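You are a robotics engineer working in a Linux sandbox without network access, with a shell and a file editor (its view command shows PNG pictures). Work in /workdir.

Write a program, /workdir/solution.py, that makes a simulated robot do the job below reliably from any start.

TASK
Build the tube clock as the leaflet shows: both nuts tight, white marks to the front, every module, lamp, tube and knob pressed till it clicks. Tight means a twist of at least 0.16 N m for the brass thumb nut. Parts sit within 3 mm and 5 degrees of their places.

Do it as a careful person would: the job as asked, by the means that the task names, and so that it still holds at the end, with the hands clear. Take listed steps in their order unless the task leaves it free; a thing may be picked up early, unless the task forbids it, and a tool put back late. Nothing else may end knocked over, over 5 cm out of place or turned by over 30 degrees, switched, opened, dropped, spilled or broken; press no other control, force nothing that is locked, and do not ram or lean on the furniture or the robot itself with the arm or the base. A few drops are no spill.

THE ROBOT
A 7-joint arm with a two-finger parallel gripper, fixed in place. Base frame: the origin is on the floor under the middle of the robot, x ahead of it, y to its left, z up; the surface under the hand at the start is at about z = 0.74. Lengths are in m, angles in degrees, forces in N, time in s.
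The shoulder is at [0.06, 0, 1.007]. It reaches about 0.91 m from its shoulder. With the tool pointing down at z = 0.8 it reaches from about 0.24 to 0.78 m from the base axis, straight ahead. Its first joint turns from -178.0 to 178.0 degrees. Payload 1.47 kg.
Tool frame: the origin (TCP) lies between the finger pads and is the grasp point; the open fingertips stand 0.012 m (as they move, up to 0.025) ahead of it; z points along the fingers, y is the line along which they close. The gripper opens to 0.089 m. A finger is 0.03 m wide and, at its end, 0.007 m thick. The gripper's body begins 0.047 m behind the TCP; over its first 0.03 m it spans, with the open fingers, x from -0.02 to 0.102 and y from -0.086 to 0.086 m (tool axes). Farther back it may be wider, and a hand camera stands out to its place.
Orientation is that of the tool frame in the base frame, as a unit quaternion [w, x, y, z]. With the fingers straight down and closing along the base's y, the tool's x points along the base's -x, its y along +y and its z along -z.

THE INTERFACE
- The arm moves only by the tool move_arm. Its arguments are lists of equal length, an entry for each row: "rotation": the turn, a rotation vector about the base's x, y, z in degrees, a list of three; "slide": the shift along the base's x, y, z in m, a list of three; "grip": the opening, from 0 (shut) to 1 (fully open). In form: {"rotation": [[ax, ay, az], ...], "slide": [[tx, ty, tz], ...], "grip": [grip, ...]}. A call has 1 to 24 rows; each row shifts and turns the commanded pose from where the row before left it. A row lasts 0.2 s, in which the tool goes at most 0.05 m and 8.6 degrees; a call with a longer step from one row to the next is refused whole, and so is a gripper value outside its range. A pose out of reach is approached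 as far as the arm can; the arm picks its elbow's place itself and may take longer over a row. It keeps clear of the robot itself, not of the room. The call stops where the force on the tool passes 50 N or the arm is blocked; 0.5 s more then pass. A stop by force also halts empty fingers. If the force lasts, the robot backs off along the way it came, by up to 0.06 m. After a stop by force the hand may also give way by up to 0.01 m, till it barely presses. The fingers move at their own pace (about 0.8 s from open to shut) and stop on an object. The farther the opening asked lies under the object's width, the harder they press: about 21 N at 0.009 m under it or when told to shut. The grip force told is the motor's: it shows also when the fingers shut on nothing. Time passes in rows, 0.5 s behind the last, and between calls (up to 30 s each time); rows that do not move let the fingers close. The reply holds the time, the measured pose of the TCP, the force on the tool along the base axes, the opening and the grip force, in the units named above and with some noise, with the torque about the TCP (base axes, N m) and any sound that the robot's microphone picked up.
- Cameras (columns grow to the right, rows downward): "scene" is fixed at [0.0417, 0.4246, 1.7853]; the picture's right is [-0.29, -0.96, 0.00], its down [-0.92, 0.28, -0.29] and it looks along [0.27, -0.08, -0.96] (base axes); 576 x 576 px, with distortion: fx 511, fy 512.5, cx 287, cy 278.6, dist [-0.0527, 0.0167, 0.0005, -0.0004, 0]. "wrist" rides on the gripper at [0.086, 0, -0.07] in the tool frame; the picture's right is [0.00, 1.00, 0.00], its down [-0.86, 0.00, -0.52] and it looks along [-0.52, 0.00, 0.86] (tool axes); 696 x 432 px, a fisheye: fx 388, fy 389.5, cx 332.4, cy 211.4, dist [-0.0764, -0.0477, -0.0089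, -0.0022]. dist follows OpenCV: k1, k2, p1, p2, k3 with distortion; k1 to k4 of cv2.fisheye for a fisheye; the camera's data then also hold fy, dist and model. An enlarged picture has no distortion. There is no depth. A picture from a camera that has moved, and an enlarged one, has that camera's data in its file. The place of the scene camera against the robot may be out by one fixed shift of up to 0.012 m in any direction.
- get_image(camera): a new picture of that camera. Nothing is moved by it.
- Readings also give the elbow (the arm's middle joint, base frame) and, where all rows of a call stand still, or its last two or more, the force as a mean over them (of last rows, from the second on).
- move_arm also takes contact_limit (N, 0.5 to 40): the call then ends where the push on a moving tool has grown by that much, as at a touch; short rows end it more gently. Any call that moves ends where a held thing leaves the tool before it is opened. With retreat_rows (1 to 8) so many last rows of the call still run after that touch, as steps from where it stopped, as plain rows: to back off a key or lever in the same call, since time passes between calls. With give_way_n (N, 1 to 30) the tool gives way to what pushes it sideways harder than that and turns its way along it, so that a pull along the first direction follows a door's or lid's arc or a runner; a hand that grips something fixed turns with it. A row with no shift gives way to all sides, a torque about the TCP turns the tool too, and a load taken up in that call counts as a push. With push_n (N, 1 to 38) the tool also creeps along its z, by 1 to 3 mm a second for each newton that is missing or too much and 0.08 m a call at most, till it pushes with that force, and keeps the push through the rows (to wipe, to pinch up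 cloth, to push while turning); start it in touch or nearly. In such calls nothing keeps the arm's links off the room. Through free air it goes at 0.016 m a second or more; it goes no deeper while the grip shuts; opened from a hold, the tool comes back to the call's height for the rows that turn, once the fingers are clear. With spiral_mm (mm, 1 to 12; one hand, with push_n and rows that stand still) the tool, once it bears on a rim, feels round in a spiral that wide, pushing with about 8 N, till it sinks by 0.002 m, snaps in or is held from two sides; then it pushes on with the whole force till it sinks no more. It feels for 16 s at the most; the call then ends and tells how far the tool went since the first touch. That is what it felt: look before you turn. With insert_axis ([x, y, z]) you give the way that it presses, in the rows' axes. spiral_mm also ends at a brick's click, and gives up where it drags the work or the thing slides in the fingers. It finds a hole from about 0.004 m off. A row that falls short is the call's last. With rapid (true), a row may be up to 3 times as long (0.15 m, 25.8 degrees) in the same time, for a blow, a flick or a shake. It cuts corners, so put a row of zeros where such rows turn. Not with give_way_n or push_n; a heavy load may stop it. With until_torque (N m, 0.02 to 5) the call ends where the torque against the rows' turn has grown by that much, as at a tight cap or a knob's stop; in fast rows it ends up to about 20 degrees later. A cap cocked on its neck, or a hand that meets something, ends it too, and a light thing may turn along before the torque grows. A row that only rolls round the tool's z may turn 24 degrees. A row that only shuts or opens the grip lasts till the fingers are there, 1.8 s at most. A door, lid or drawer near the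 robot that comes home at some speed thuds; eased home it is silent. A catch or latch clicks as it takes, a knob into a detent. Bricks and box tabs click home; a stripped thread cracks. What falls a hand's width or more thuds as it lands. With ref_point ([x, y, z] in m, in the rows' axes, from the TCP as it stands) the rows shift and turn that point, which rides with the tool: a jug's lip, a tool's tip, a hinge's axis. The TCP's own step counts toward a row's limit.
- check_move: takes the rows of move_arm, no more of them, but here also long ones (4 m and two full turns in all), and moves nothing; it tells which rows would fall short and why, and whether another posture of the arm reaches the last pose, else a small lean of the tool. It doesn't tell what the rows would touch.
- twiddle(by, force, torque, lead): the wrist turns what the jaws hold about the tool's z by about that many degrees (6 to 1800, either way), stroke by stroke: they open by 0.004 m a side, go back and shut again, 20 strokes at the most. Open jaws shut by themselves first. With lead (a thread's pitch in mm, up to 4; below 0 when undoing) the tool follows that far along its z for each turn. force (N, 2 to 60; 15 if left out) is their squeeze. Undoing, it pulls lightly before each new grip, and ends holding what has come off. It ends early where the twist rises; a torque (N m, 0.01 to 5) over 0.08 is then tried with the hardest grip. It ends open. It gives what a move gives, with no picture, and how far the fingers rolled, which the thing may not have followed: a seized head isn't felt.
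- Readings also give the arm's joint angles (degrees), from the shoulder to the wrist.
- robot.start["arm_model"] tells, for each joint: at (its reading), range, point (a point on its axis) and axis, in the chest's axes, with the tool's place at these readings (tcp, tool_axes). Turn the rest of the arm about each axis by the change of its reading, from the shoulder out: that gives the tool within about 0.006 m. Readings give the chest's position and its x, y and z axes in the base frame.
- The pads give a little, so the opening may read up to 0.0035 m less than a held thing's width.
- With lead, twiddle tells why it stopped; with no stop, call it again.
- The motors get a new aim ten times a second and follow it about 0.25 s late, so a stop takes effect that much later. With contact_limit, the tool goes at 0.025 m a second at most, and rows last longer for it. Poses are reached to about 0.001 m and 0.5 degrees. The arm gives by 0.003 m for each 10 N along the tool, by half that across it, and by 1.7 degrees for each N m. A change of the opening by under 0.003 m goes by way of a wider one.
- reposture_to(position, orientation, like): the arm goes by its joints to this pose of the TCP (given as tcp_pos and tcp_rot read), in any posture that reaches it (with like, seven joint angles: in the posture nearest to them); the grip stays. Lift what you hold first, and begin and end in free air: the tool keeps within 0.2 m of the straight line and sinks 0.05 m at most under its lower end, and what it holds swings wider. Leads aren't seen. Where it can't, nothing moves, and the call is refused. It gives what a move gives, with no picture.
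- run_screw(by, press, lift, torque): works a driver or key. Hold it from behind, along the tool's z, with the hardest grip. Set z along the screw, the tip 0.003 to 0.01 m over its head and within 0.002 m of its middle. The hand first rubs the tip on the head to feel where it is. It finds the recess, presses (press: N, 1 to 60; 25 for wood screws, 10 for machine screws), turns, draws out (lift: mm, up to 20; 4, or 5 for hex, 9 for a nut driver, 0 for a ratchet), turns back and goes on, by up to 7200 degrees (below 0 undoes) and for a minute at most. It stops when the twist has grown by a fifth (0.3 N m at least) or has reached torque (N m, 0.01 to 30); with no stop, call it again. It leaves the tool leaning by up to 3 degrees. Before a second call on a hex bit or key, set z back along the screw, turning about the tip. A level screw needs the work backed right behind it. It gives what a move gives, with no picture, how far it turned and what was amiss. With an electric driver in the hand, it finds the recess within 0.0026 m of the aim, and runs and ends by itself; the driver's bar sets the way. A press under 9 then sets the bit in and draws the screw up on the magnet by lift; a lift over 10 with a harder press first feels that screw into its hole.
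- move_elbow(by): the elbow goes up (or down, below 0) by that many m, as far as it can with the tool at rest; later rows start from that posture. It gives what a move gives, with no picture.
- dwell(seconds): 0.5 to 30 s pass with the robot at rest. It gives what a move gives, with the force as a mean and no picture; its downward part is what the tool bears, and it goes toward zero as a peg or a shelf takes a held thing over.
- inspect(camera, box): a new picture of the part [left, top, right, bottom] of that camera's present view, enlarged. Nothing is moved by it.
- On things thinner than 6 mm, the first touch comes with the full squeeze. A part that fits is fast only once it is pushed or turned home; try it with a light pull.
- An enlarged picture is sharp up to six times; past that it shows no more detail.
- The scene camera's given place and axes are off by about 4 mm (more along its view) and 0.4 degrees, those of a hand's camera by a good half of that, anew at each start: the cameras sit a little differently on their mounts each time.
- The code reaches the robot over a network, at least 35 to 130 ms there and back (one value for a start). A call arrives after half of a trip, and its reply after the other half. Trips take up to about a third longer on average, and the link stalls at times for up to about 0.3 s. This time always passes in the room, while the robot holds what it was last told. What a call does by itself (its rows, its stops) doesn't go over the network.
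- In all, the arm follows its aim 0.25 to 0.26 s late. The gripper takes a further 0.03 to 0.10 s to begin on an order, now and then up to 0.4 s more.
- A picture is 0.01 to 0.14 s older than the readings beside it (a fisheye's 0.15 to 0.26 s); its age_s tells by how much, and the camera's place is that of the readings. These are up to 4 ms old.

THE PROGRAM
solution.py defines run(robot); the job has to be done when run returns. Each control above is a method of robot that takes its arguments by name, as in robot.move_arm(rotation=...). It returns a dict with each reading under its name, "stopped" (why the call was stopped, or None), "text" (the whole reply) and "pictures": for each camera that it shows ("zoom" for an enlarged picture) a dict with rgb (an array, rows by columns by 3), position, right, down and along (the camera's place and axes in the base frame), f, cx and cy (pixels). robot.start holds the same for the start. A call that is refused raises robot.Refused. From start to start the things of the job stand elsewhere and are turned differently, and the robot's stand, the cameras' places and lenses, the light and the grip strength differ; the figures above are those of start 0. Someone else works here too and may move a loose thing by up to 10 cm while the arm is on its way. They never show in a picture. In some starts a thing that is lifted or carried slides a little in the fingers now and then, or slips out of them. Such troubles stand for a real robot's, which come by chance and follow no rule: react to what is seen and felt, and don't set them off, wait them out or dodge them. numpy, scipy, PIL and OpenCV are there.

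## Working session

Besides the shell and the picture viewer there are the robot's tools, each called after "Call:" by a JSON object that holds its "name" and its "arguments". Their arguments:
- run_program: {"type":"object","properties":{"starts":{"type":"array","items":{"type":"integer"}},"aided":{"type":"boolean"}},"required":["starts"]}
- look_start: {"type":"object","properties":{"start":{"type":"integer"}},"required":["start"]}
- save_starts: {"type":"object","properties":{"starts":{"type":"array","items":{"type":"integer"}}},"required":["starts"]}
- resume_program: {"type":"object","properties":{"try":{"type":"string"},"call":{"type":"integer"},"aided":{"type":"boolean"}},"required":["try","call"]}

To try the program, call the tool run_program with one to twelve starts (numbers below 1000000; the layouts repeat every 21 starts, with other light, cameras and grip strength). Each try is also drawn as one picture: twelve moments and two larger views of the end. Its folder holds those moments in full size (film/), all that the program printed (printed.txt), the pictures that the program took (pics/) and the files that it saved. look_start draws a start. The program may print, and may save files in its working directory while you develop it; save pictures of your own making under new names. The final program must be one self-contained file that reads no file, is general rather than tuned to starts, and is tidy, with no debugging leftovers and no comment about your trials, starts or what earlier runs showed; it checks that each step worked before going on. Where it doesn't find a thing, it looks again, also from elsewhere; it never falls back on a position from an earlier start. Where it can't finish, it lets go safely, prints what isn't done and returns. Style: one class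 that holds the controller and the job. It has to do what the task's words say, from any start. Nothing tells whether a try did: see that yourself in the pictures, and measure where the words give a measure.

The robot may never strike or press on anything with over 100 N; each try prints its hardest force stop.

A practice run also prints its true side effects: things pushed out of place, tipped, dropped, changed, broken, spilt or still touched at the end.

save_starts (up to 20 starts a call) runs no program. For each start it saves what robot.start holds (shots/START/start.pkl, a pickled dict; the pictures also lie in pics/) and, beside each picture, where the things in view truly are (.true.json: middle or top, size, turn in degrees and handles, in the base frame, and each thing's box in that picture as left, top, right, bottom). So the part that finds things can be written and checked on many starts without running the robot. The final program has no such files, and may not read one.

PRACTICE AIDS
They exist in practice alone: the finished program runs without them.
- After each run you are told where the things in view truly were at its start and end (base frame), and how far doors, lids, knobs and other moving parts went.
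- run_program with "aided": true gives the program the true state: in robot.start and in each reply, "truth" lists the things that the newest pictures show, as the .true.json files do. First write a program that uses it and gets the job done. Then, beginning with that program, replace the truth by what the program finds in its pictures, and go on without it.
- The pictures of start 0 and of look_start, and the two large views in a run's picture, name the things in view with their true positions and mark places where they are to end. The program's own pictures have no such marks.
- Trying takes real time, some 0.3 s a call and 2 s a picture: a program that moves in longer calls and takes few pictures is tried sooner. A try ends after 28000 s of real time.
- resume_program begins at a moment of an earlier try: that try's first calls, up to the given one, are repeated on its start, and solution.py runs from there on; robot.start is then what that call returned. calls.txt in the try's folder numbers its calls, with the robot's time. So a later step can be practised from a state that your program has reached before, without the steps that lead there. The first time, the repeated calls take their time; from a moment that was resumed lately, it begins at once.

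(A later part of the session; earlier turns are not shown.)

```bash
cd /workdir; ls; ls src tmp runs; wc -l src/*; cat src/p0_math.py src/p1_shape.py
```

```text
pics
runs
shots
solution.py
src
start0
tmp
runs:
002_start1
004_start7
005_start7
006_start8
008_start12
009_start15
010_start1
010_start15
010_start2
010_start20

src:
dev_arm.py
p0_math.py
p1_shape.py
p3_fit.py

tmp:
a.png
b.png
base.py
c3.py
cal0.py
cal1.py
cal12.pkl
cal15.pkl
d12.npy
d15.npy
dev.py
e1.py
e2.py
e3.py
look.py
m0.png
m1.png
m1.py
m2.png
m2.py
m3.png
m3.py
m4.py
m5.py
mm.py
mont.py
o1.py
o2.py
o3.py
tab.py
tab2.py
   73 src/dev_arm.py
   78 src/p0_math.py
   95 src/p1_shape.py
   95 src/p3_fit.py
  341 total
import itertools
from types import SimpleNamespace as Record

import cv2
import numpy as np
from scipy.spatial import ConvexHull, cKDTree
from scipy.spatial.transform import Rotation

# ---------------------------------------------------------------------------
# Frames. Lengths are in mm and angles in degrees; a pose is a 4 x 4 matrix.
# ---------------------------------------------------------------------------
X, Y, Z = np.eye(3)


def unit(v):
    v = np.asarray(v, float)
    return v / (np.linalg.norm(v, axis=-1, keepdims=True) + 1e-12)


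def wrap(angle):
    return (angle + 180.0) % 360.0 - 180.0


def heading(v):
    return np.degrees(np.arctan2(v[..., 1], v[..., 0]))


def angle_between(a, b):
    return np.degrees(np.arccos(np.clip(np.sum(unit(a) * unit(b), axis=-1), -1, 1)))


def pose(at=(0, 0, 0), axes=None):
    T = np.eye(4)
    T[:3, 3] = at
    if axes is not None:
        T[:3, :3] = axes
    return T


def shift(x=0.0, y=0.0, z=0.0):
    return pose((x, y, z))


def turn(axis, angle=1.0):
    return pose(axes=Rotation.from_rotvec(np.asarray(axis, float) * angle, degrees=True).as_matrix())


def turn_of(T):
    return Rotation.from_matrix(T[..., :3, :3]).as_rotvec(degrees=True)


def swing(a, b):
    """The shortest turn that takes direction a to direction b."""
    return turn(unit(np.cross(a, b)), angle_between(a, b))


def nudge(step):
    """A pose from three shifts and a rotation vector."""
    return pose(step[:3]) @ turn(step[3:])


def inv(T):
    return np.linalg.inv(T)


def apply(T, points):
    return np.asarray(points, float) @ np.swapaxes(T[..., :3, :3], -1, -2) + (
        T[:3, 3] if T.ndim == 2 else T[..., None, :3, 3])


def moved(T, by):
    return pose(by) @ T


# The tool pointing down, with its camera on the +x side.
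DOWN = turn(X, 180)
# The hand camera's nominal place on the tool (x right, y down, z along).
MOUNT = pose((85.5, 0, -70.4), np.array([[0, 1, 0], [-0.856, 0, -0.517], [-0.517, 0, 0.856]]).T)


# ---------------------------------------------------------------------------
# Shapes: convex solids, with lines drawn on their faces.
# ---------------------------------------------------------------------------
def circle(r, x=0.0, y=0.0, sides=36):
    a = (np.arange(sides) + 0.5) * 2 * np.pi / sides
    return np.c_[x + r * np.cos(a), y + r * np.sin(a)]


def oblong(length, width, x=0.0, y=0.0, taper=0.0):
    a, b = length / 2, width / 2
    return np.array([[-a, -b], [a, -b], [a - taper, b], [taper - a, b]]) + (x, y)


def level(outline, z):
    return np.c_[outline, np.full(len(outline), float(z))]


def prism(outline, low, high):
    return np.vstack([level(outline, low), level(outline, high)])


def lathe(*profile):
    return np.vstack([level(circle(r), z) for r, z in profile])


def dots(a, b, step):
    n = max(1, int(round(np.linalg.norm(b - a) / step)))
    return a + np.outer((np.arange(n) + 0.5) / n, b - a)


def solid(corners, colour, edges="all"):
    """A convex body. edges: 'all', 'top' (of its upper face alone), 'outline' or 'none'."""
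    hull = ConvexHull(corners)
    return Record(corners=corners, hull=hull, colour=colour, edges=edges,
                  planes=np.unique(hull.equations.round(5), axis=0))


def shape(solids, lines=(), step=1.5):
    """Samples the edges and faces of solids; lines are (closed loop, its face's normal)."""
    rows, skin = [], []
    for index, body in enumerate(solids):
        hull, normals = body.hull, body.hull.equations[:, :3]
        for i, corners in enumerate(hull.simplices):
            for k, j in enumerate(hull.neighbors[i]):
                bend = angle_between(normals[i], normals[j])
                a, b = hull.points[np.delete(corners, k)]
                on_top = max(normals[i, 2], normals[j, 2]) > 0.99
                if j < i or bend < 1 or body.edges == "none" or (body.edges == "top" and not on_top):
                    continue
                sharp = bend > 32 and body.edges != "outline"
                rows += [[*p, *unit(b - a), *normals[i], *normals[j], sharp, index] for p in dots(a, b, step)]
        triangles = hull.points[hull.simplices]
        area = np.linalg.norm(np.cross(triangles[:, 1] - triangles[:, 0], triangles[:, 2] - triangles[:, 0]), axis=1) / 2
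        count = np.arange(int(area.sum() / (1.6 * step) ** 2) + 1) + 0.5
        face = np.searchsorted(np.cumsum(area), count / len(count) * area.sum())
        u, v = np.sqrt(count * 0.7549 % 1)[:, None], (count * 0.5698 % 1)[:, None]
        a, b, c = triangles[face].transpose(1, 0, 2)
        skin.append(np.c_[(1 - u) * a + u * (1 - v) * b + u * v * c, normals[face], np.full(len(face), index)])
    for loop, normal in lines:
        for a, b in zip(loop, np.roll(loop, -1, axis=0)):
            rows += [[*p, *unit(b - a), *normal, *normal, True, -1] for p in dots(a, b, step)]
    return Record(solids=solids, edges=np.array(rows), skin=np.vstack(skin),
                  corners=np.vstack([body.corners for body in solids]))


def hidden(solids, eye, points):
    """Which points the opaque solids hide from the eye."""
    covered = np.zeros(len(points), bool)
    length = np.linalg.norm(eye - points, axis=1, keepdims=True)
    ray = (eye - points) / length
    for body in solids:
        if body.colour == "glass":
            continue
        middle = body.corners.mean(0)
        near = np.flatnonzero(~covered & (np.linalg.norm(np.cross(middle - points, ray), axis=1)
                                          < np.linalg.norm(body.corners - middle, axis=1).max()))
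        outside = points[near] @ body.planes[:, :3].T + body.planes[:, 3] + 0.05
        rate = ray[near] @ body.planes[:, :3].T + 1e-9
        cross = -outside / rate
        enter = np.where(rate < 0, cross, 0).max(1, initial=0.3)
        leave = np.where(rate > 0, cross, length[near]).min(1, initial=1e4)
        covered[near] = enter < leave
    return covered


def contour(form, eye):
    """The edge samples (point, tangent, solid) of a shape that show from the eye."""
    e = form.edges
    ray = eye - e[:, :3]
    first, second = np.sum(ray * e[:, 6:9], 1) > 0, np.sum(ray * e[:, 9:12], 1) > 0
    e = e[(first != second) | (first & (e[:, 12] > 0))]
    e = e[~hidden(form.solids, eye, e[:, :3])]
    return e[:, :3], e[:, 3:6], e[:, 13].astype(int)
```

```bash
cd /workdir; cat src/p3_fit.py src/dev_arm.py tmp/look.py tmp/e3.py
```

```text
# ---------------------------------------------------------------------------
# Fitting shapes to pictures. A view has image, f, centre and camera (its pose).
# ---------------------------------------------------------------------------
def project(view, points, T=None):
    """Pixels of points that are given in the frame T."""
    to_camera = inv(view.camera) if T is None else inv(view.camera) @ T
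    p = apply(to_camera, points)
    return view.centre + view.f * p[..., :2] / np.maximum(p[..., 2:], 1.0)


def sample(image, pixels):
    flat = pixels.reshape(-1, 2).astype(np.float32)
    grid = np.vstack([flat, np.zeros((-len(flat) % 512 or 512, 2), np.float32)]).reshape(-1, 512, 2)
    values = cv2.remap(image, grid, None, cv2.INTER_LINEAR, borderMode=cv2.BORDER_REPLICATE)
    return values.reshape(-1, *image.shape[2:])[:len(flat)].reshape(*pixels.shape[:-1], *image.shape[2:])


def in_sight(view, points, others=()):
    """Which points (kit frame) lie in the picture and behind neither the hand nor the other things."""
    pixels = project(view, points)
    seen = np.all((pixels > 3) & (pixels < np.array(view.image.shape[1::-1]) - 4), axis=1)
    for form, T in [*others, *view.hand]:
        if seen.any():
            seen[seen] = ~hidden(form.solids, apply(inv(T), view.camera[:3, 3]), apply(inv(T), points[seen]))
    return seen


def edge_samples(view, form, T, others=()):
    """The shape's visible edge points (own frame), with their pixels and normals in the picture."""
    points, tangents, _ = contour(form, apply(inv(T), view.camera[:3, 3]))
    seen = in_sight(view, apply(T, points), others)
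    points, tangents = points[seen], tangents[seen]
    pixels = project(view, points, T)
    along = unit(project(view, points + 0.1 * tangents, T) - pixels)
    return points, pixels, along @ np.array([[0.0, 1.0], [-1.0, 0.0]])


def edge_matches(view, form, T, span, others=()):
    """Looks across each model edge, up to span mm, for the picture's edge."""
    points, pixels, normals = edge_samples(view, form, T, others)
    scale = view.f / np.linalg.norm(apply(T, points) - view.camera[:3, 3], axis=1)
    reach = int(np.ceil(max(span * scale.mean(), 2.0))) + 2 if len(points) else 3
    steps = np.arange(-reach - 1, reach + 2.0)
    sideways = normals[:, ::-1] * (1, -1)
    profile = np.mean([sample(view.image, (pixels + k * sideways)[:, None] + steps[:, None] * normals[:, None])
                       for k in (-2, 0, 2)], axis=0)
    slope = np.linalg.norm(profile[:, 2:] - profile[:, :-2], axis=2)
    contrast = slope / (25 + np.maximum(profile[:, 2:], profile[:, :-2]).mean(2))
    peak = (slope[:, 1:-1] >= slope[:, :-2]) & (slope[:, 1:-1] > slope[:, 2:])
    offsets = steps[2:-2]
    strength = peak * contrast[:, 1:-1] ** 2 / (contrast[:, 1:-1] ** 2 + 0.09 ** 2)
    best = np.argmax(strength * np.exp(-(offsets / reach) ** 2), axis=1)
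    row = np.arange(len(points))
    before, top, after = (slope[row, best + k] for k in range(3))
    offset = offsets[best] + np.clip(0.5 * (before - after) / (before - 2 * top + after - 1e-6), -0.5, 0.5)
    return Record(points=points, normals=normals, pixels=pixels + offset[:, None] * normals,
                  weight=strength[row, best], scale=scale, miss=offset / scale)


def misses(view, match, T):
    return np.sum((project(view, match.points, T) - match.pixels) * match.normals, axis=1) / match.scale


def solve(residual, weight, x, stiffness, width):
    """Robust Gauss-Newton steps; stiffness draws x toward zero."""
    for _ in range(4):
        r = residual(x)
        J = np.stack([residual(x + 0.01 * e) - r for e in np.eye(len(x))], axis=1) / 0.01
        w = weight / (1 + (r / width) ** 2) ** 2
        x = x - np.linalg.solve(J.T @ (w[:, None] * J) + np.diag(stiffness), J.T @ (w * r) + stiffness * x)
    return x


def fit(views, form, place, stiffness, spans=(2.5, 1.5, 0.8, 0.5), others=()):
    """The pose place(x) at which the shape's edges lie on the pictures' edges."""
    stiffness = np.asarray(stiffness, float)
    x = np.zeros(len(stiffness))
    for span in spans:
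        matches = [edge_matches(view, form, place(x), span, others) for view in views]

        def residual(x):
            T = place(x)
            return np.concatenate([misses(view, match, T) for view, match in zip(views, matches)])

        x = solve(residual, np.concatenate([match.weight for match in matches]), x, stiffness, 0.6 * span)
    return place(x)


def edge_support(views, form, T, others=(), slack=0.45):
    """The share of the shape's visible edges that the pictures bear out."""
    matches = [edge_matches(view, form, T, 2 * slack, others) for view in views]
    votes = np.concatenate([m.weight * np.exp(-(m.miss / np.maximum(slack, 1.2 / m.scale)) ** 2) for m in matches])
    return votes.sum() / max(len(votes), 25)
import pickle
class Arm:
    def __init__(self, robot):
        self.robot=robot; self.reply=robot.start; self.kit=np.eye(4); self.opening=89.0
        self.mount=MOUNT.copy(); self.n=0
        m=robot.start.get('arm_model') or pickle.load(open('/workdir/shots/0/start.pkl','rb'))['arm_model']
        chest=pose(np.array(robot.start['chest position'])*1000,np.array(robot.start['chest axes']).T)
        self.zero=np.array(m['at']); self.limits=np.array(m['range'])
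        self.pivots=apply(chest,np.array(m['point'])*1000); self.axes=unit(np.array(m['axis'])@chest[:3,:3].T)
        self.tool_at_zero=chest@pose(np.array(m['tcp'])*1000,np.array(m['tool_axes']).T)
        self.lens=robot.start['pictures']['wrist']
    def tool(self):
        w,x,y,z=self.reply['tcp_rot']
        return inv(self.kit)@pose(np.array(self.reply['tcp_pos'])*1000,Rotation.from_quat([x,y,z,w]).as_matrix())
    def forward(self,q):
        T=np.tile(np.eye(4),(len(q),1,1)); pivots=[];axes=[]
        for j in range(7):
            pivots.append(T[:,:3,:3]@self.pivots[j]+T[:,:3,3]); axes.append(T[:,:3,:3]@self.axes[j])
            J=np.tile(np.eye(4),(len(q),1,1))
            J[:,:3,:3]=Rotation.from_rotvec(np.outer(q[:,j]-self.zero[j],self.axes[j]),degrees=True).as_matrix()
            J[:,:3,3]=self.pivots[j]-J[:,:3,:3]@self.pivots[j]
            T=T@J
        return T@self.tool_at_zero,np.stack(pivots,1),np.stack(axes,1)
    def joints_for(self,tools):
        goal=self.kit@np.asarray(tools)
        side=heading(goal[:,:3,3]-200*goal[:,:3,2]-self.pivots[0])
        q=np.tile([0.,15,0,95,0,65,0],(len(goal),1)); q[:,0]=side; q[:,6]=wrap(side-heading(goal[:,:3,0]))
        free=[0,1,3,4,5,6]
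        for _ in range(25):
            T,pivots,axes=self.forward(q)
            miss=np.hstack([goal[:,:3,3]-T[:,:3,3],5*turn_of(goal@inv(T))])
            J=np.concatenate([np.radians(np.cross(axes,T[:,None,:3,3]-pivots)),5*axes],2)[:,free]
            step=np.linalg.solve(J@J.transpose(0,2,1)+0.02*np.eye(6),J@miss[...,None])[...,0]
            q[:,free]+=step/np.maximum(1,np.abs(step).max(1,keepdims=True)/25)
        q[:,6]=wrap(q[:,6])
        return q,np.linalg.norm(miss,axis=1)<1
    def send(self,path,**kw):
        T=self.kit@np.asarray(path)
        slide=np.diff(T[:,:3,3],axis=0)/1000; rot=turn_of(T[1:]@inv(T[:-1]))
        for i in range(0,len(slide),24):
            self.reply=self.robot.move_arm(rotation=rot[i:i+24].tolist(),slide=slide[i:i+24].tolist(),grip=[min(1,self.opening/89)]*len(slide[i:i+24]),**kw)
            if self.reply['stopped']:
                print('STOP',self.reply['stopped']); return False
        return True
    def go(self,goal,step=45,rest=2,**kw):
        start=self.tool()
        lean=swing(start[:3,2],goal[:3,2])
        roll=turn_of(inv(lean@start)@goal)[2]
        q,_=self.joints_for([start,goal])
        now=self.reply['joint angles'][6]
        want=q[1,6]-(now+wrap(q[0,6]-now))-(q[1,0]-q[0,0])
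        roll=want+wrap(roll-want)
        d=goal[:3,3]-start[:3,3]; lv=turn_of(lean)
        n=int(max(np.linalg.norm(d)/step,(np.linalg.norm(lv)+abs(roll))/8.3))+1
        path=[pose(start[:3,3]+d*s,(turn(lv,s)@start@turn(Z,roll*s))[:3,:3]) for s in np.linspace(0,1,n+1)]
        return self.send(path+[path[-1]]*rest,**kw)
    def grip(self,w):
        self.opening=w
        self.reply=self.robot.move_arm(rotation=[[0,0,0]],slide=[[0,0,0]],grip=[min(1,w/89)])
        return self.reply['width']*1000
    def view_pose(self,P,dist,side,tilt,off=0):
        """camera on the 'side' heading from P, tilt from the vertical"""
        cam=pose(P)@turn(Z,side)@turn(Y,tilt)@shift(z=dist)@turn(Y,off)@pose(axes=np.array([[0,-1,0],[-1,0,0],[0,0,-1.]]).T)
        return cam@inv(MOUNT)
    def shot(self,P,size,name=None):
        v=apply(inv(self.tool()@self.mount),P); L=self.lens
        u=cv2.fisheye.projectPoints(v.reshape(1,1,3),np.zeros(3),np.zeros(3),np.array([[L['f'],0,L['cx']],[0,L['fy'],L['cy']],[0,0,1]]),np.array(L['dist']))[0].ravel()
        h=min(max(L['f']*size/np.linalg.norm(v)/2,20),215); u=np.clip(u,h,[696-h,432-h])
        box=[int(u[0]-h),int(u[1]-h),int(u[0]+h),int(u[1]+h)]
        r=self.robot.inspect(camera='wrist',box=box); p=r['pictures']['zoom']; p['box']=box
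        self.n+=1
        pickle.dump((p,{k:v for k,v in r.items() if k!='pictures'},self.reply['width']),open(f'{name or self.n}.pkl','wb'))
        return p
def look(a,P,dist,side,tilt,shots,off=0):
    T=a.view_pose(P,dist,side,tilt,off); q,ok=a.joints_for([T])
    if not ok[0] or abs(q[0,6])>172: print('skip',P,side,np.round(q[0]),ok); return
    hop(a,T)
    for n,(Q,s) in shots.items(): a.shot(np.array(Q,float),s,n)
def hop(a,T,h=130):
    S=a.tool()
    if np.linalg.norm(S[:2,3]-T[:2,3])>60 and min(S[2,3],T[2,3])<h:
        if S[2,3]<h: a.go(moved(S,(0,0,h-S[2,3])),rest=0)
        if T[2,3]<h: a.go(moved(T,(0,0,h-T[2,3])),rest=0)
    a.go(T)
def err(a,T):
    e=a.tool()@inv(T); return np.round(a.tool()[:3,3]-T[:3,3],2),np.round(turn_of(e),2)
KITS={0:(245,344),1:(415,-175),2:(175,344),3:(316,344),4:(245,415),5:(316,344),6:(210,309),7:(281,380),8:(281,309),9:(316,344),10:(316,344),11:(210,309),12:(316,274),13:(316,344),14:(245,415),15:(210,380),16:(316,344),17:(316,274),18:(245,344),19:(281,309),20:(175,344)}
def which(robot):
    for i in range(21):
        s=pickle.load(open(f'/workdir/shots/{i}/start.pkl','rb'))
        if np.allclose(s['tcp_pos'],robot.start['tcp_pos'],atol=0.002): return i
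def aim(a,P,dist,rel,tilt,off=-8):
    P=np.array(P,float); inward=heading(apply(inv(a.kit),a.pivots[0])-P)
    opts=[(r,t) for r in (0,10,-10,20,-20) for t in (0,5,10,15,20,25)]
    opts.sort(key=lambda o:abs(o[0])+1.5*o[1])
    T=[a.view_pose(P,dist,inward+rel+r,tilt+t,off) for r,t in opts]
    q,ok=a.joints_for(T); ok&=(abs(q[:,6])<168)&(q[:,3]>35)&(q[:,3]<160)&(q[:,5]>15)
    if not ok.any(): print('no view',P); return False
    hop(a,T[np.argmax(ok)],150); return True
def run(robot):
    a=Arm(robot)
    fa=[t for t in robot.start['truth'] if t['name']=='gold fascia'][0]
    lamp=np.array([t['centre'] for t in robot.start['truth'] if 'module' in t['name']])
    c=np.array(fa['centre'][:2])*1000
    if fa['tilt']>5: c=np.array([175,344.])
    a.kit=pose((*c,752))@turn(Z,-45 if c[1]>0 else -135)@shift(y=109.2)
    pickle.dump((a.kit,robot.start['truth']),open('kit.pk','wb'))
    a.go(moved(a.tool(),(0,0,0)))
    for k,(P,dist,rel,tilt,size) in enumerate([((0,25,30),340,35,35,330),((-60,25,30),160,70,48,150),((60,25,30),180,150,22,160),((-60,25,30),260,-140,32,180),((60,25,30),160,-75,48,150),((0,25,30),180,-35,22,170)]):
        if aim(a,P,dist,rel,tilt,0): a.shot(np.array(P,float),size,f'c{k}')
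    spots=[(x,y) for x in (-385,-130,130,385) for y in ((-75,130) if x in(-385,130) else (130,-75))]
    k=0
    for rel,S in ((-30,spots),(30,spots[::-1])):
        for x,y in S:
            if aim(a,(x,y,0),360,rel,30): a.shot(np.array((x,y,0.)),290,f's{k}')
            k+=1
    k=0
    for t in robot.start['truth']:
        P=apply(inv(a.kit),np.array(t['centre'])*1000)
        if t['tilt']>5 or 'module' in t['name'] or 'spacer' in t['name']:
            if aim(a,P,190,50,35): a.shot(P,min(200,max(t['size'])*1000+30),f"p{k}a")
        k+=1
    for k,t in list(enumerate(robot.start['truth']))[::-1]:
        P=apply(inv(a.kit),np.array(t['centre'])*1000)
        if t['tilt']>5 or 'module' in t['name'] or 'spacer' in t['name']:
            if aim(a,P,190,-40,40): a.shot(P,min(200,max(t['size'])*1000+30),f"p{k}b")
    if fa['tilt']>5:
        T=pose((-230,-60,140))@DOWN; hop(a,T); log=[]
        for d in [(0.25,0,0)]*16+[(-0.25,0,0)]*16+[(0,0,-0.25)]*16+[(0,0,0.25)]*16:
            S=a.tool(); a.send([S,moved(S,d)]); log.append((d,{k:v for k,v in a.reply.items() if k not in('truth','pictures')}))
        pickle.dump(log,open('sweep.pk','wb'))
```

View /workdir/tmp/a.png

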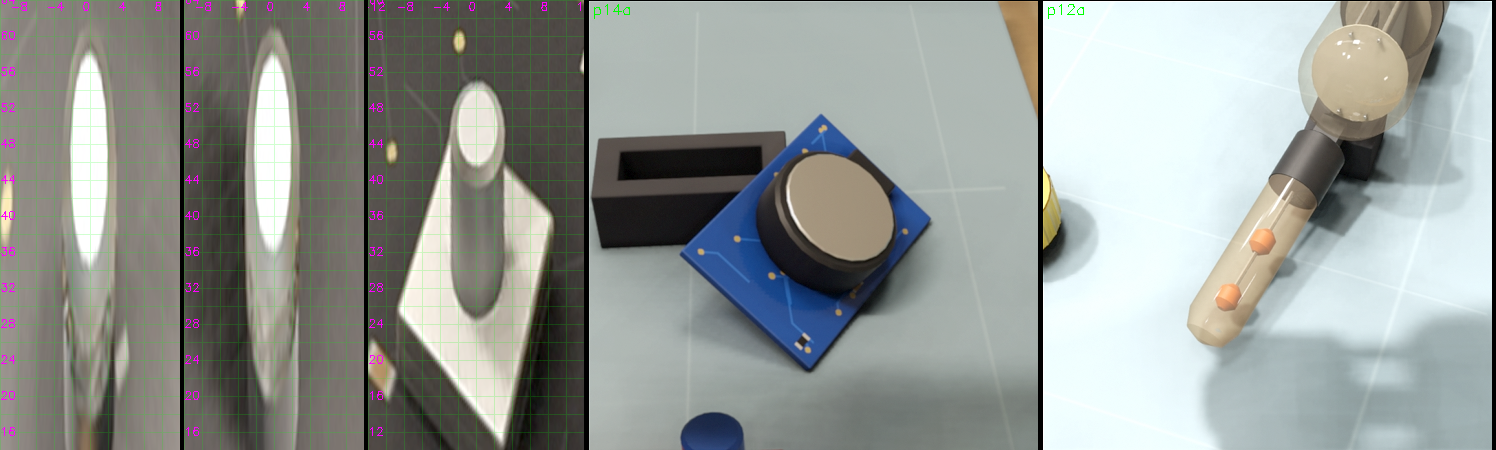

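View /workdir/start0/pics/000_scene.png

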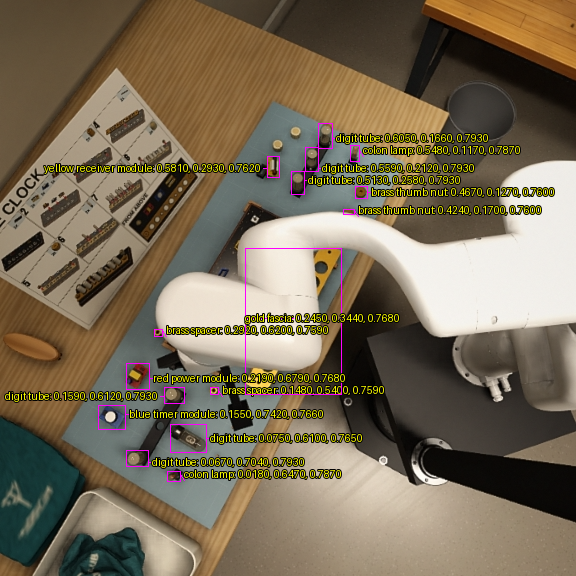

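```bash
cd /workdir; cat tmp/dev.py tmp/m1.py; cat tmp/m4.py tmp/m5.py; cat tmp/tab2.py
```

```text
import pickle,sys,glob,time,os
for f in ['p0_math','p1_shape','p3_fit']: exec(open(f'/workdir/src/{f}.py').read())
np.set_printoptions(precision=2,suppress=True,linewidth=170)
def loadv(path,kit,d):
    p=pickle.load(open(path,'rb'))[0]
    A=np.array([p['right'],p['down'],p['along']]).T; u,_,v=np.linalg.svd(A)
    told=pose(p['position']*1000,u@v)
    return Record(rgb=p['rgb'],image=cv2.GaussianBlur(p['rgb'].astype('f4'),(0,0),1.0),f=p['f'],centre=np.array([p['cx'],p['cy']]),told=told,camera=inv(kit)@told@nudge(d),hand=[],name=os.path.basename(path)[:-4])
def overlay(v,items,size=450,crop=True,g=0.7,flip=True):
    P=np.vstack([edge_samples(v,f,T)[1] for f,T in items]+[np.zeros((0,2))])
    im=(255*(v.rgb[:,:,::-1]/255.)**g).astype('u1')
    if crop and len(P): lo,hi=P.min(0),P.max(0); c=(lo+hi)/2; h=(hi-lo).max()/2*1.15+5
    else: c=np.array([348,348.]); h=348
    s=size/2/h; M=np.array([[s,0,size/2-s*c[0]],[0,s,size/2-s*c[1]]])
    if flip: M=np.array([[-s,0,size/2+s*c[0]],[0,-s,size/2+s*c[1]]])
    im=cv2.warpAffine(im,M,(size,size),flags=cv2.INTER_CUBIC)
    for p in P@M[:,:2].T+M[:,2]: cv2.circle(im,(int(p[0]*16),int(p[1]*16)),14,(255,0,255),-1,cv2.LINE_AA,4)
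    cv2.putText(im,v.name,(4,14),0,.5,(0,255,0),1); return im
def sheet(ims,cols,out='/workdir/tmp/a.png'):
    ims=list(ims)
    while len(ims)%cols: ims.append(ims[0]*0)
    cv2.imwrite(out,np.vstack([np.hstack(ims[i:i+cols]) for i in range(0,len(ims),cols)]))
def sharpness(views,form,T):
    s=[]
    for v in views:
        _,p,n=edge_samples(v,form,T)
        a,b=sample(v.image,p+1.2*n),sample(v.image,p-1.2*n)
        c=np.linalg.norm(a-b,axis=1)/(40+np.maximum(a,b).mean(1)); s.append(np.sqrt(c+0.01))
    return np.concatenate(s).mean()
def tune(build,par,views,T,place,stiff,rounds=(0.6,0.25,0.1),fixed=()):
    par=dict(par)
    for st in rounds:
        if place: T0=T; T=fit(views,build(**par),lambda x:place(T0,x),stiff,spans=(max(2.5*st,.5),0.5))
        for k in par:
            if k in fixed: continue
            sc=[sharpness(views,build(**{**par,k:par[k]+st*j}),T) for j in range(-3,4)]
            par[k]=round(par[k]+st*(np.argmax(sc)-3),2)
    return {k:float(v) for k,v in par.items()},T
def rect(v,O,U,W,lo,hi,s,st=2,g=0.6):
    x,y=np.meshgrid(np.arange(lo[0],hi[0],1/s),np.arange(hi[1],lo[1],-1/s))
    uv=project(v,np.array(O)+x[...,None]*U+y[...,None]*W).astype('f4')
    im=cv2.remap(v.rgb,uv[...,0],uv[...,1],cv2.INTER_CUBIC)[:,:,::-1]; im=(255*(im/255.)**g).astype('u1'); o=im.copy()
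    for a in range(-500,500,st):
        x=int(round((a-lo[0])*s)); y=int(round((hi[1]-a)*s))
        cv2.line(o,(x,0),(x,2000),(0,255,0),1); cv2.line(o,(0,y),(2000,y),(0,255,0),1)
    im=cv2.addWeighted(im,.82,o,.18,0)
    for a in range(-500,500,st*2):
        x=int(round((a-lo[0])*s)); y=int(round((hi[1]-a)*s))
        cv2.putText(im,str(a),(x-8,10),0,.38,(255,0,255),1); cv2.putText(im,str(a),(0,y+3),0,.38,(255,0,255),1)
    return im
def side(v,O,lo,hi,s,**k):
    U=unit(np.cross(Z,v.camera[:3,3]-O)); return rect(v,O,U,Z,lo,hi,s,**k)
def pack(ims,out='/workdir/tmp/a.png'):
    H=max(i.shape[0] for i in ims); cv2.imwrite(out,np.hstack([np.pad(i,((0,H-i.shape[0]),(0,4),(0,0))) for i in ims]))
exec(open('tmp/dev.py').read())
def keyed(r,flat):
    a=np.radians(np.arange(0,181,36)); x=r-flat*np.tan(np.radians(18))
    return np.vstack([r*np.c_[np.cos(a),np.sin(a)],[[-x,-flat],[x,-flat]]])
def board(top=36.4,r=11.5,flat=8.35,x1=18,x2=78,x3=114,lx=48,ll=11.3,lw=9.5,hz=33.4,hy=60,hw=13,tp=4.5,rl=38.5,bl=32,yl=27,rx=-73,yx=73,px=138,pw=12.5,pz=31.5,ltop=36.4):
    S=[solid(prism(keyed(r,flat)+(s*x,0),24.4,top),'white','top') for x in (x1,x2,x3) for s in (-1,1)]
    S+=[solid(prism(oblong(ll,lw,s*lx),24.4,ltop),'white','top') for s in (-1,1)]
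    S+=[solid(prism(oblong(l,hw,x,hy,tp),24.4,hz),c,'top') for l,x,c in ((rl,rx,'red'),(bl,0,'blue'),(yl,yx,'yellow'))]
    return shape(S)
def calib(V,form,kit,d,spans):
    for span in spans:
        M=[]
        for v in V: v.camera=inv(kit)@v.told@nudge(d); M.append(edge_matches(v,form,np.eye(4),span))
        def res(x):
            out=[]
            for v,m in zip(V,M):
                v.camera=inv(kit@nudge([*x[6:9],0,0,x[9]]))@v.told@nudge(d+x[:6]); out.append(misses(v,m,None))
            return np.concatenate(out)
        x=solve(res,np.concatenate([m.weight for m in M]),np.zeros(10),np.full(10,0.01),0.6*span)
        r=res(x); d=d+x[:6]; kit=kit@nudge([*x[6:9],0,0,x[9]])
    return kit,d,np.median(abs(r))
if __name__=='__main__':
    kit=pose((210,380,752))@turn(Z,-45)@shift(y=109.2); d=np.load('tmp/d15.npy')
    V=[loadv(f'runs/009_start15/b{k}.pkl',kit,d) for k in (0,1,2,3,4,5,6,7,8,9,10)]
    import inspect as I
    par={k:p.default for k,p in I.signature(board).parameters.items()}
    for rounds in ((0.25,),(0.08,)):
        kit,d,m=calib(V,board(**par),kit,d,(1.5,.8,.5)); print(kit[:3,3],turn_of(kit),d,m)
        par,_=tune(board,par,V[:6]+V[9:],np.eye(4),None,None,rounds,fixed=('top',)); print(par)
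    kit,d,m=calib(V,board(**par),kit,d,(.8,.5)); print(kit[:3,3],turn_of(kit),d,m)
    for v in V:
        T=fit([v],board(**par),lambda x:shift(x[0],x[1]),[.01,.01],(.8,.5)); print(v.name,T[:2,3],round(edge_support([v],board(**par),np.eye(4)),2))
    pickle.dump((kit,d),open('tmp/cal15.pkl','wb'))
exec(open('tmp/m2.py').read().split("if __name__=='__main__':\n  ims")[0])
def knob(r=11.2,h=17,sh=15.3,rt=10,cap=7.5): return shape([solid(lathe((r,0),(r,sh),(rt,h)),'cream')],[(level(circle(cap),h+.3),Z)],1)
def dome(rg,b1,g1,h): return lathe((rg,b1),*[(rg*np.cos(a),g1+(h-g1)*np.sin(a)) for a in np.radians([0,20,40,60,80])])
def tube(rb=13,b0=7.5,b1=21.5,rg=12.6,g1=63,rm=10.5,zm=60.6,zl=25,mw=4.5,m0=10.5,m1=19,mr=13.3,h=75): return shape([solid(lathe((rb,b0),(rb,b1)),'black'),solid(dome(rg,b1,g1,h),'glass','outline'),solid(lathe((rm,zm-.5),(rm,zm)),'mica','top'),solid(lathe((rm,zl-.5),(rm,zl)),'mica','top')],[mark(mr,mw,m0,m1)],step=1)
def lamp(rb=6.3,b0=7.5,b1=21.5,rg=6.2,g1=55.5,h=62,mw=3.2,m0=10.5,m1=19,mr=6.6,e1=35.5,e2=50.5,er=2.6,eh=3.5): return shape([solid(lathe((rb,b0),(rb,b1)),'black'),solid(dome(rg,b1,g1,h),'glass','outline')]+[solid(lathe((er,e-eh/2),(er,e+eh/2)),'orange','outline') for e in (e1,e2)],[mark(mr,mw,m0,m1)],step=1)
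def yel(z1=9.6,bl=24,bw=16,bz=18,r=4.5,rz=16,rl=21): return shape([pcb('yellow',z1-1.6,z1),solid(prism(oblong(bl,bw),z1,bz),'white','outline'),solid(rod(r,-rl,rl,rz),'black')],step=1)
def red(z1=9.6,bl=19,bw=17,bz=23,cx=-16,cy=3,cr=3.5,cz=20,tl=10): return shape([pcb('red',z1-1.6,z1),solid(prism(oblong(bl,bw),z1,bz),'black','outline'),solid(prism(circle(cr,cx,cy),z1,cz),'blue','outline')],[(level(oblong(tl,bw),bz),Z)],step=1)
def blue(z1=9.6,r=10.5,h=17,rc=9.5,cx=16,cl=6,cw=9): return shape([pcb('blue',z1-1.6,z1),solid(lathe((r,z1),(r,h)),'black','outline'),solid(lathe((rc,h),(rc,h+1)),'white','top'),solid(prism(oblong(cl,cw,cx),z1,z1+2),'black','outline')],step=1)
def fas(z1=18,L=332,W=44,hr=14.2,sx=150,sr=3.6): return shape([solid(prism(oblong(L,W),z1-4,z1),'brass')],[(level(circle(hr,x),z1),Z) for x in (78,114)]+[(level(circle(sr,sx),z1),Z)],step=1.5)
if __name__=='__main__':
  ims=[]
  for n,f,T,yaw in [('knob',knob,shift(324.5,109),0),('yel',yel,shift(255,109,5),1),('red',red,shift(-255,109,5),1),('blue',blue,shift(-345,109,5)@turn(Z,90),1),('tube',tube,shift(250,19,3.7)@turn(Z,20),1),('lamp',lamp,shift(375,-56,4),1),('fas',fas,shift(0,-109),0)]:
    V=views(n)
    par,T=tune(f,P(f),V,T,lambda T,x:shift(x[0],x[1])@T@turn(Z,x[2]*yaw),[.1,.1,.1],(0.4,0.25,0.1) if n in('yel','red','blue','fas') else (0.15,0.07))
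    print(n,par,T[:3,3],turn_of(T),np.array([edge_support([v],f(**par),T) for v in V]),flush=True)
    if n!='knob': ims+=[overlay(v,[(f(**par),T)],300) for v in V[:2]]
  sheet(ims,6)
exec(open('tmp/m4.py').read().split("if __name__=='__main__':\n  ims=[]\n  for n,f,T,yaw in [('knob'")[0])
def pv(s,name,nth=0):
    D=f'runs/010_start{s}/'; kit,d=pickle.load(open(D+'cal.pk','rb')); tr=pickle.load(open(D+'kit.pk','rb'))[1]
    k=[i for i,t in enumerate(tr) if name in t['name']][nth]
    return [loadv(f,kit,d) for f in sorted(glob.glob(D+f'p{k}?.pkl'))],apply(inv(kit),np.array(tr[k]['centre'])*1000),tr[k]
if __name__=='__main__':
  ims=[]
  for n,f,p0,T0 in [('yel',yel,dict(z1=8.6,bz=18.3,rz=16),shift(255,109,5)),('red',red,dict(z1=8.6,bl=20,bw=17,bz=22.6,cx=-16,cy=4,cr=3.5,cz=19.6,tl=11),shift(-255,109,5)),('blue',blue,dict(z1=8.6,r=11.3,h=16.3,rc=10,cx=15.5,cl=6,cw=10),shift(-345,109,5)@turn(Z,90))]:
    for s in (2,15):
      V,c,t=pv(s,n)
      par={**P(f),**p0}
      T=fit(V,f(**par),lambda x:shift(*x[:3])@T0@turn(Z,x[3]),[.1]*4,(1.5,1,.6,.4)); print(n,s,T[:3,3],turn_of(T),np.array([edge_support([v],f(**par),T) for v in V]))
      par,T=tune(f,par,V,T,lambda T,x:shift(*x[:3])@T@turn(Z,x[3]),[.1]*4,(0.15,0.1),fixed=('z1',))
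      print('   ',par,T[:3,3],np.array([edge_support([v],f(**par),T) for v in V]),flush=True)
  D='runs/009_start15/'; k15,d15=pickle.load(open('tmp/cal15.pkl','rb'))
  b=[loadv(D+f'b{k}.pkl',k15,d15) for k in range(11)]
  V,c,t=pv(1,'blue'); V2,c2,t2=pv(20,'lamp',1)
  pack([side(b[2],np.array([152,0,0.]),(-10,14),(10,64),9),side(b[5],np.array([-152,0,0.]),(-10,14),(10,64),9),side(b[2],np.array([138,60,0.]),(-12,10),(12,60),9),overlay(V[0],[],450),overlay(V2[0],[],450)])
import json, numpy as np, pickle,sys,os
home={'nut':[(250,3),(310,3)],'tub':[(x,128) for x in (-380,-315,-250,250,315,380)],'lam':[(-375,53),(375,53)],'red':[(-255,218)],'blu':[(-345,218)],'yel':[(255,218)],'spa':[(-250,3),(-310,3)],'kno':[(325,218),(380,218)],'fas':[(0,0)]}
for i in range(int(sys.argv[1]),int(sys.argv[2])):
    if not os.path.exists(f'shots/{i}'): continue
    T={}
    for c in ['scene','wrist']:
        for t in json.load(open(f'shots/{i}/pics/000_{c}.true.json'))['things']:
            T[(t['name'],tuple(t['centre']))]=t
    f=[t for t in json.load(open(f'shots/{i%21}/pics/000_scene.true.json'))['things'] if t['name']=='gold fascia'][0]
    if i%21==2: f={'yaw':-45,'centre':[0.175,0.344]}
    a=np.radians(f['yaw']); R=np.array([[np.cos(a),np.sin(a)],[-np.sin(a),np.cos(a)]])
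    c=np.array(f['centre'][:2])
    s=''
    for t in T.values():
        p=R@(np.array(t['centre'][:2])-c)*1000
        n=t['name'].split()[-1][:3] if 'module' not in t['name'] else t['name'][:3]
        if min(np.hypot(*(p-h)) for h in home[n])<3 and t['tilt']<2: continue
        s+=f"{n}({p[0]:.0f},{p[1]:.0f},{t['centre'][2]*1000:.0f}|{(t['yaw']-f['yaw']+180)%360-180:.0f},{t['tilt']}) "
    print(i,s)
```

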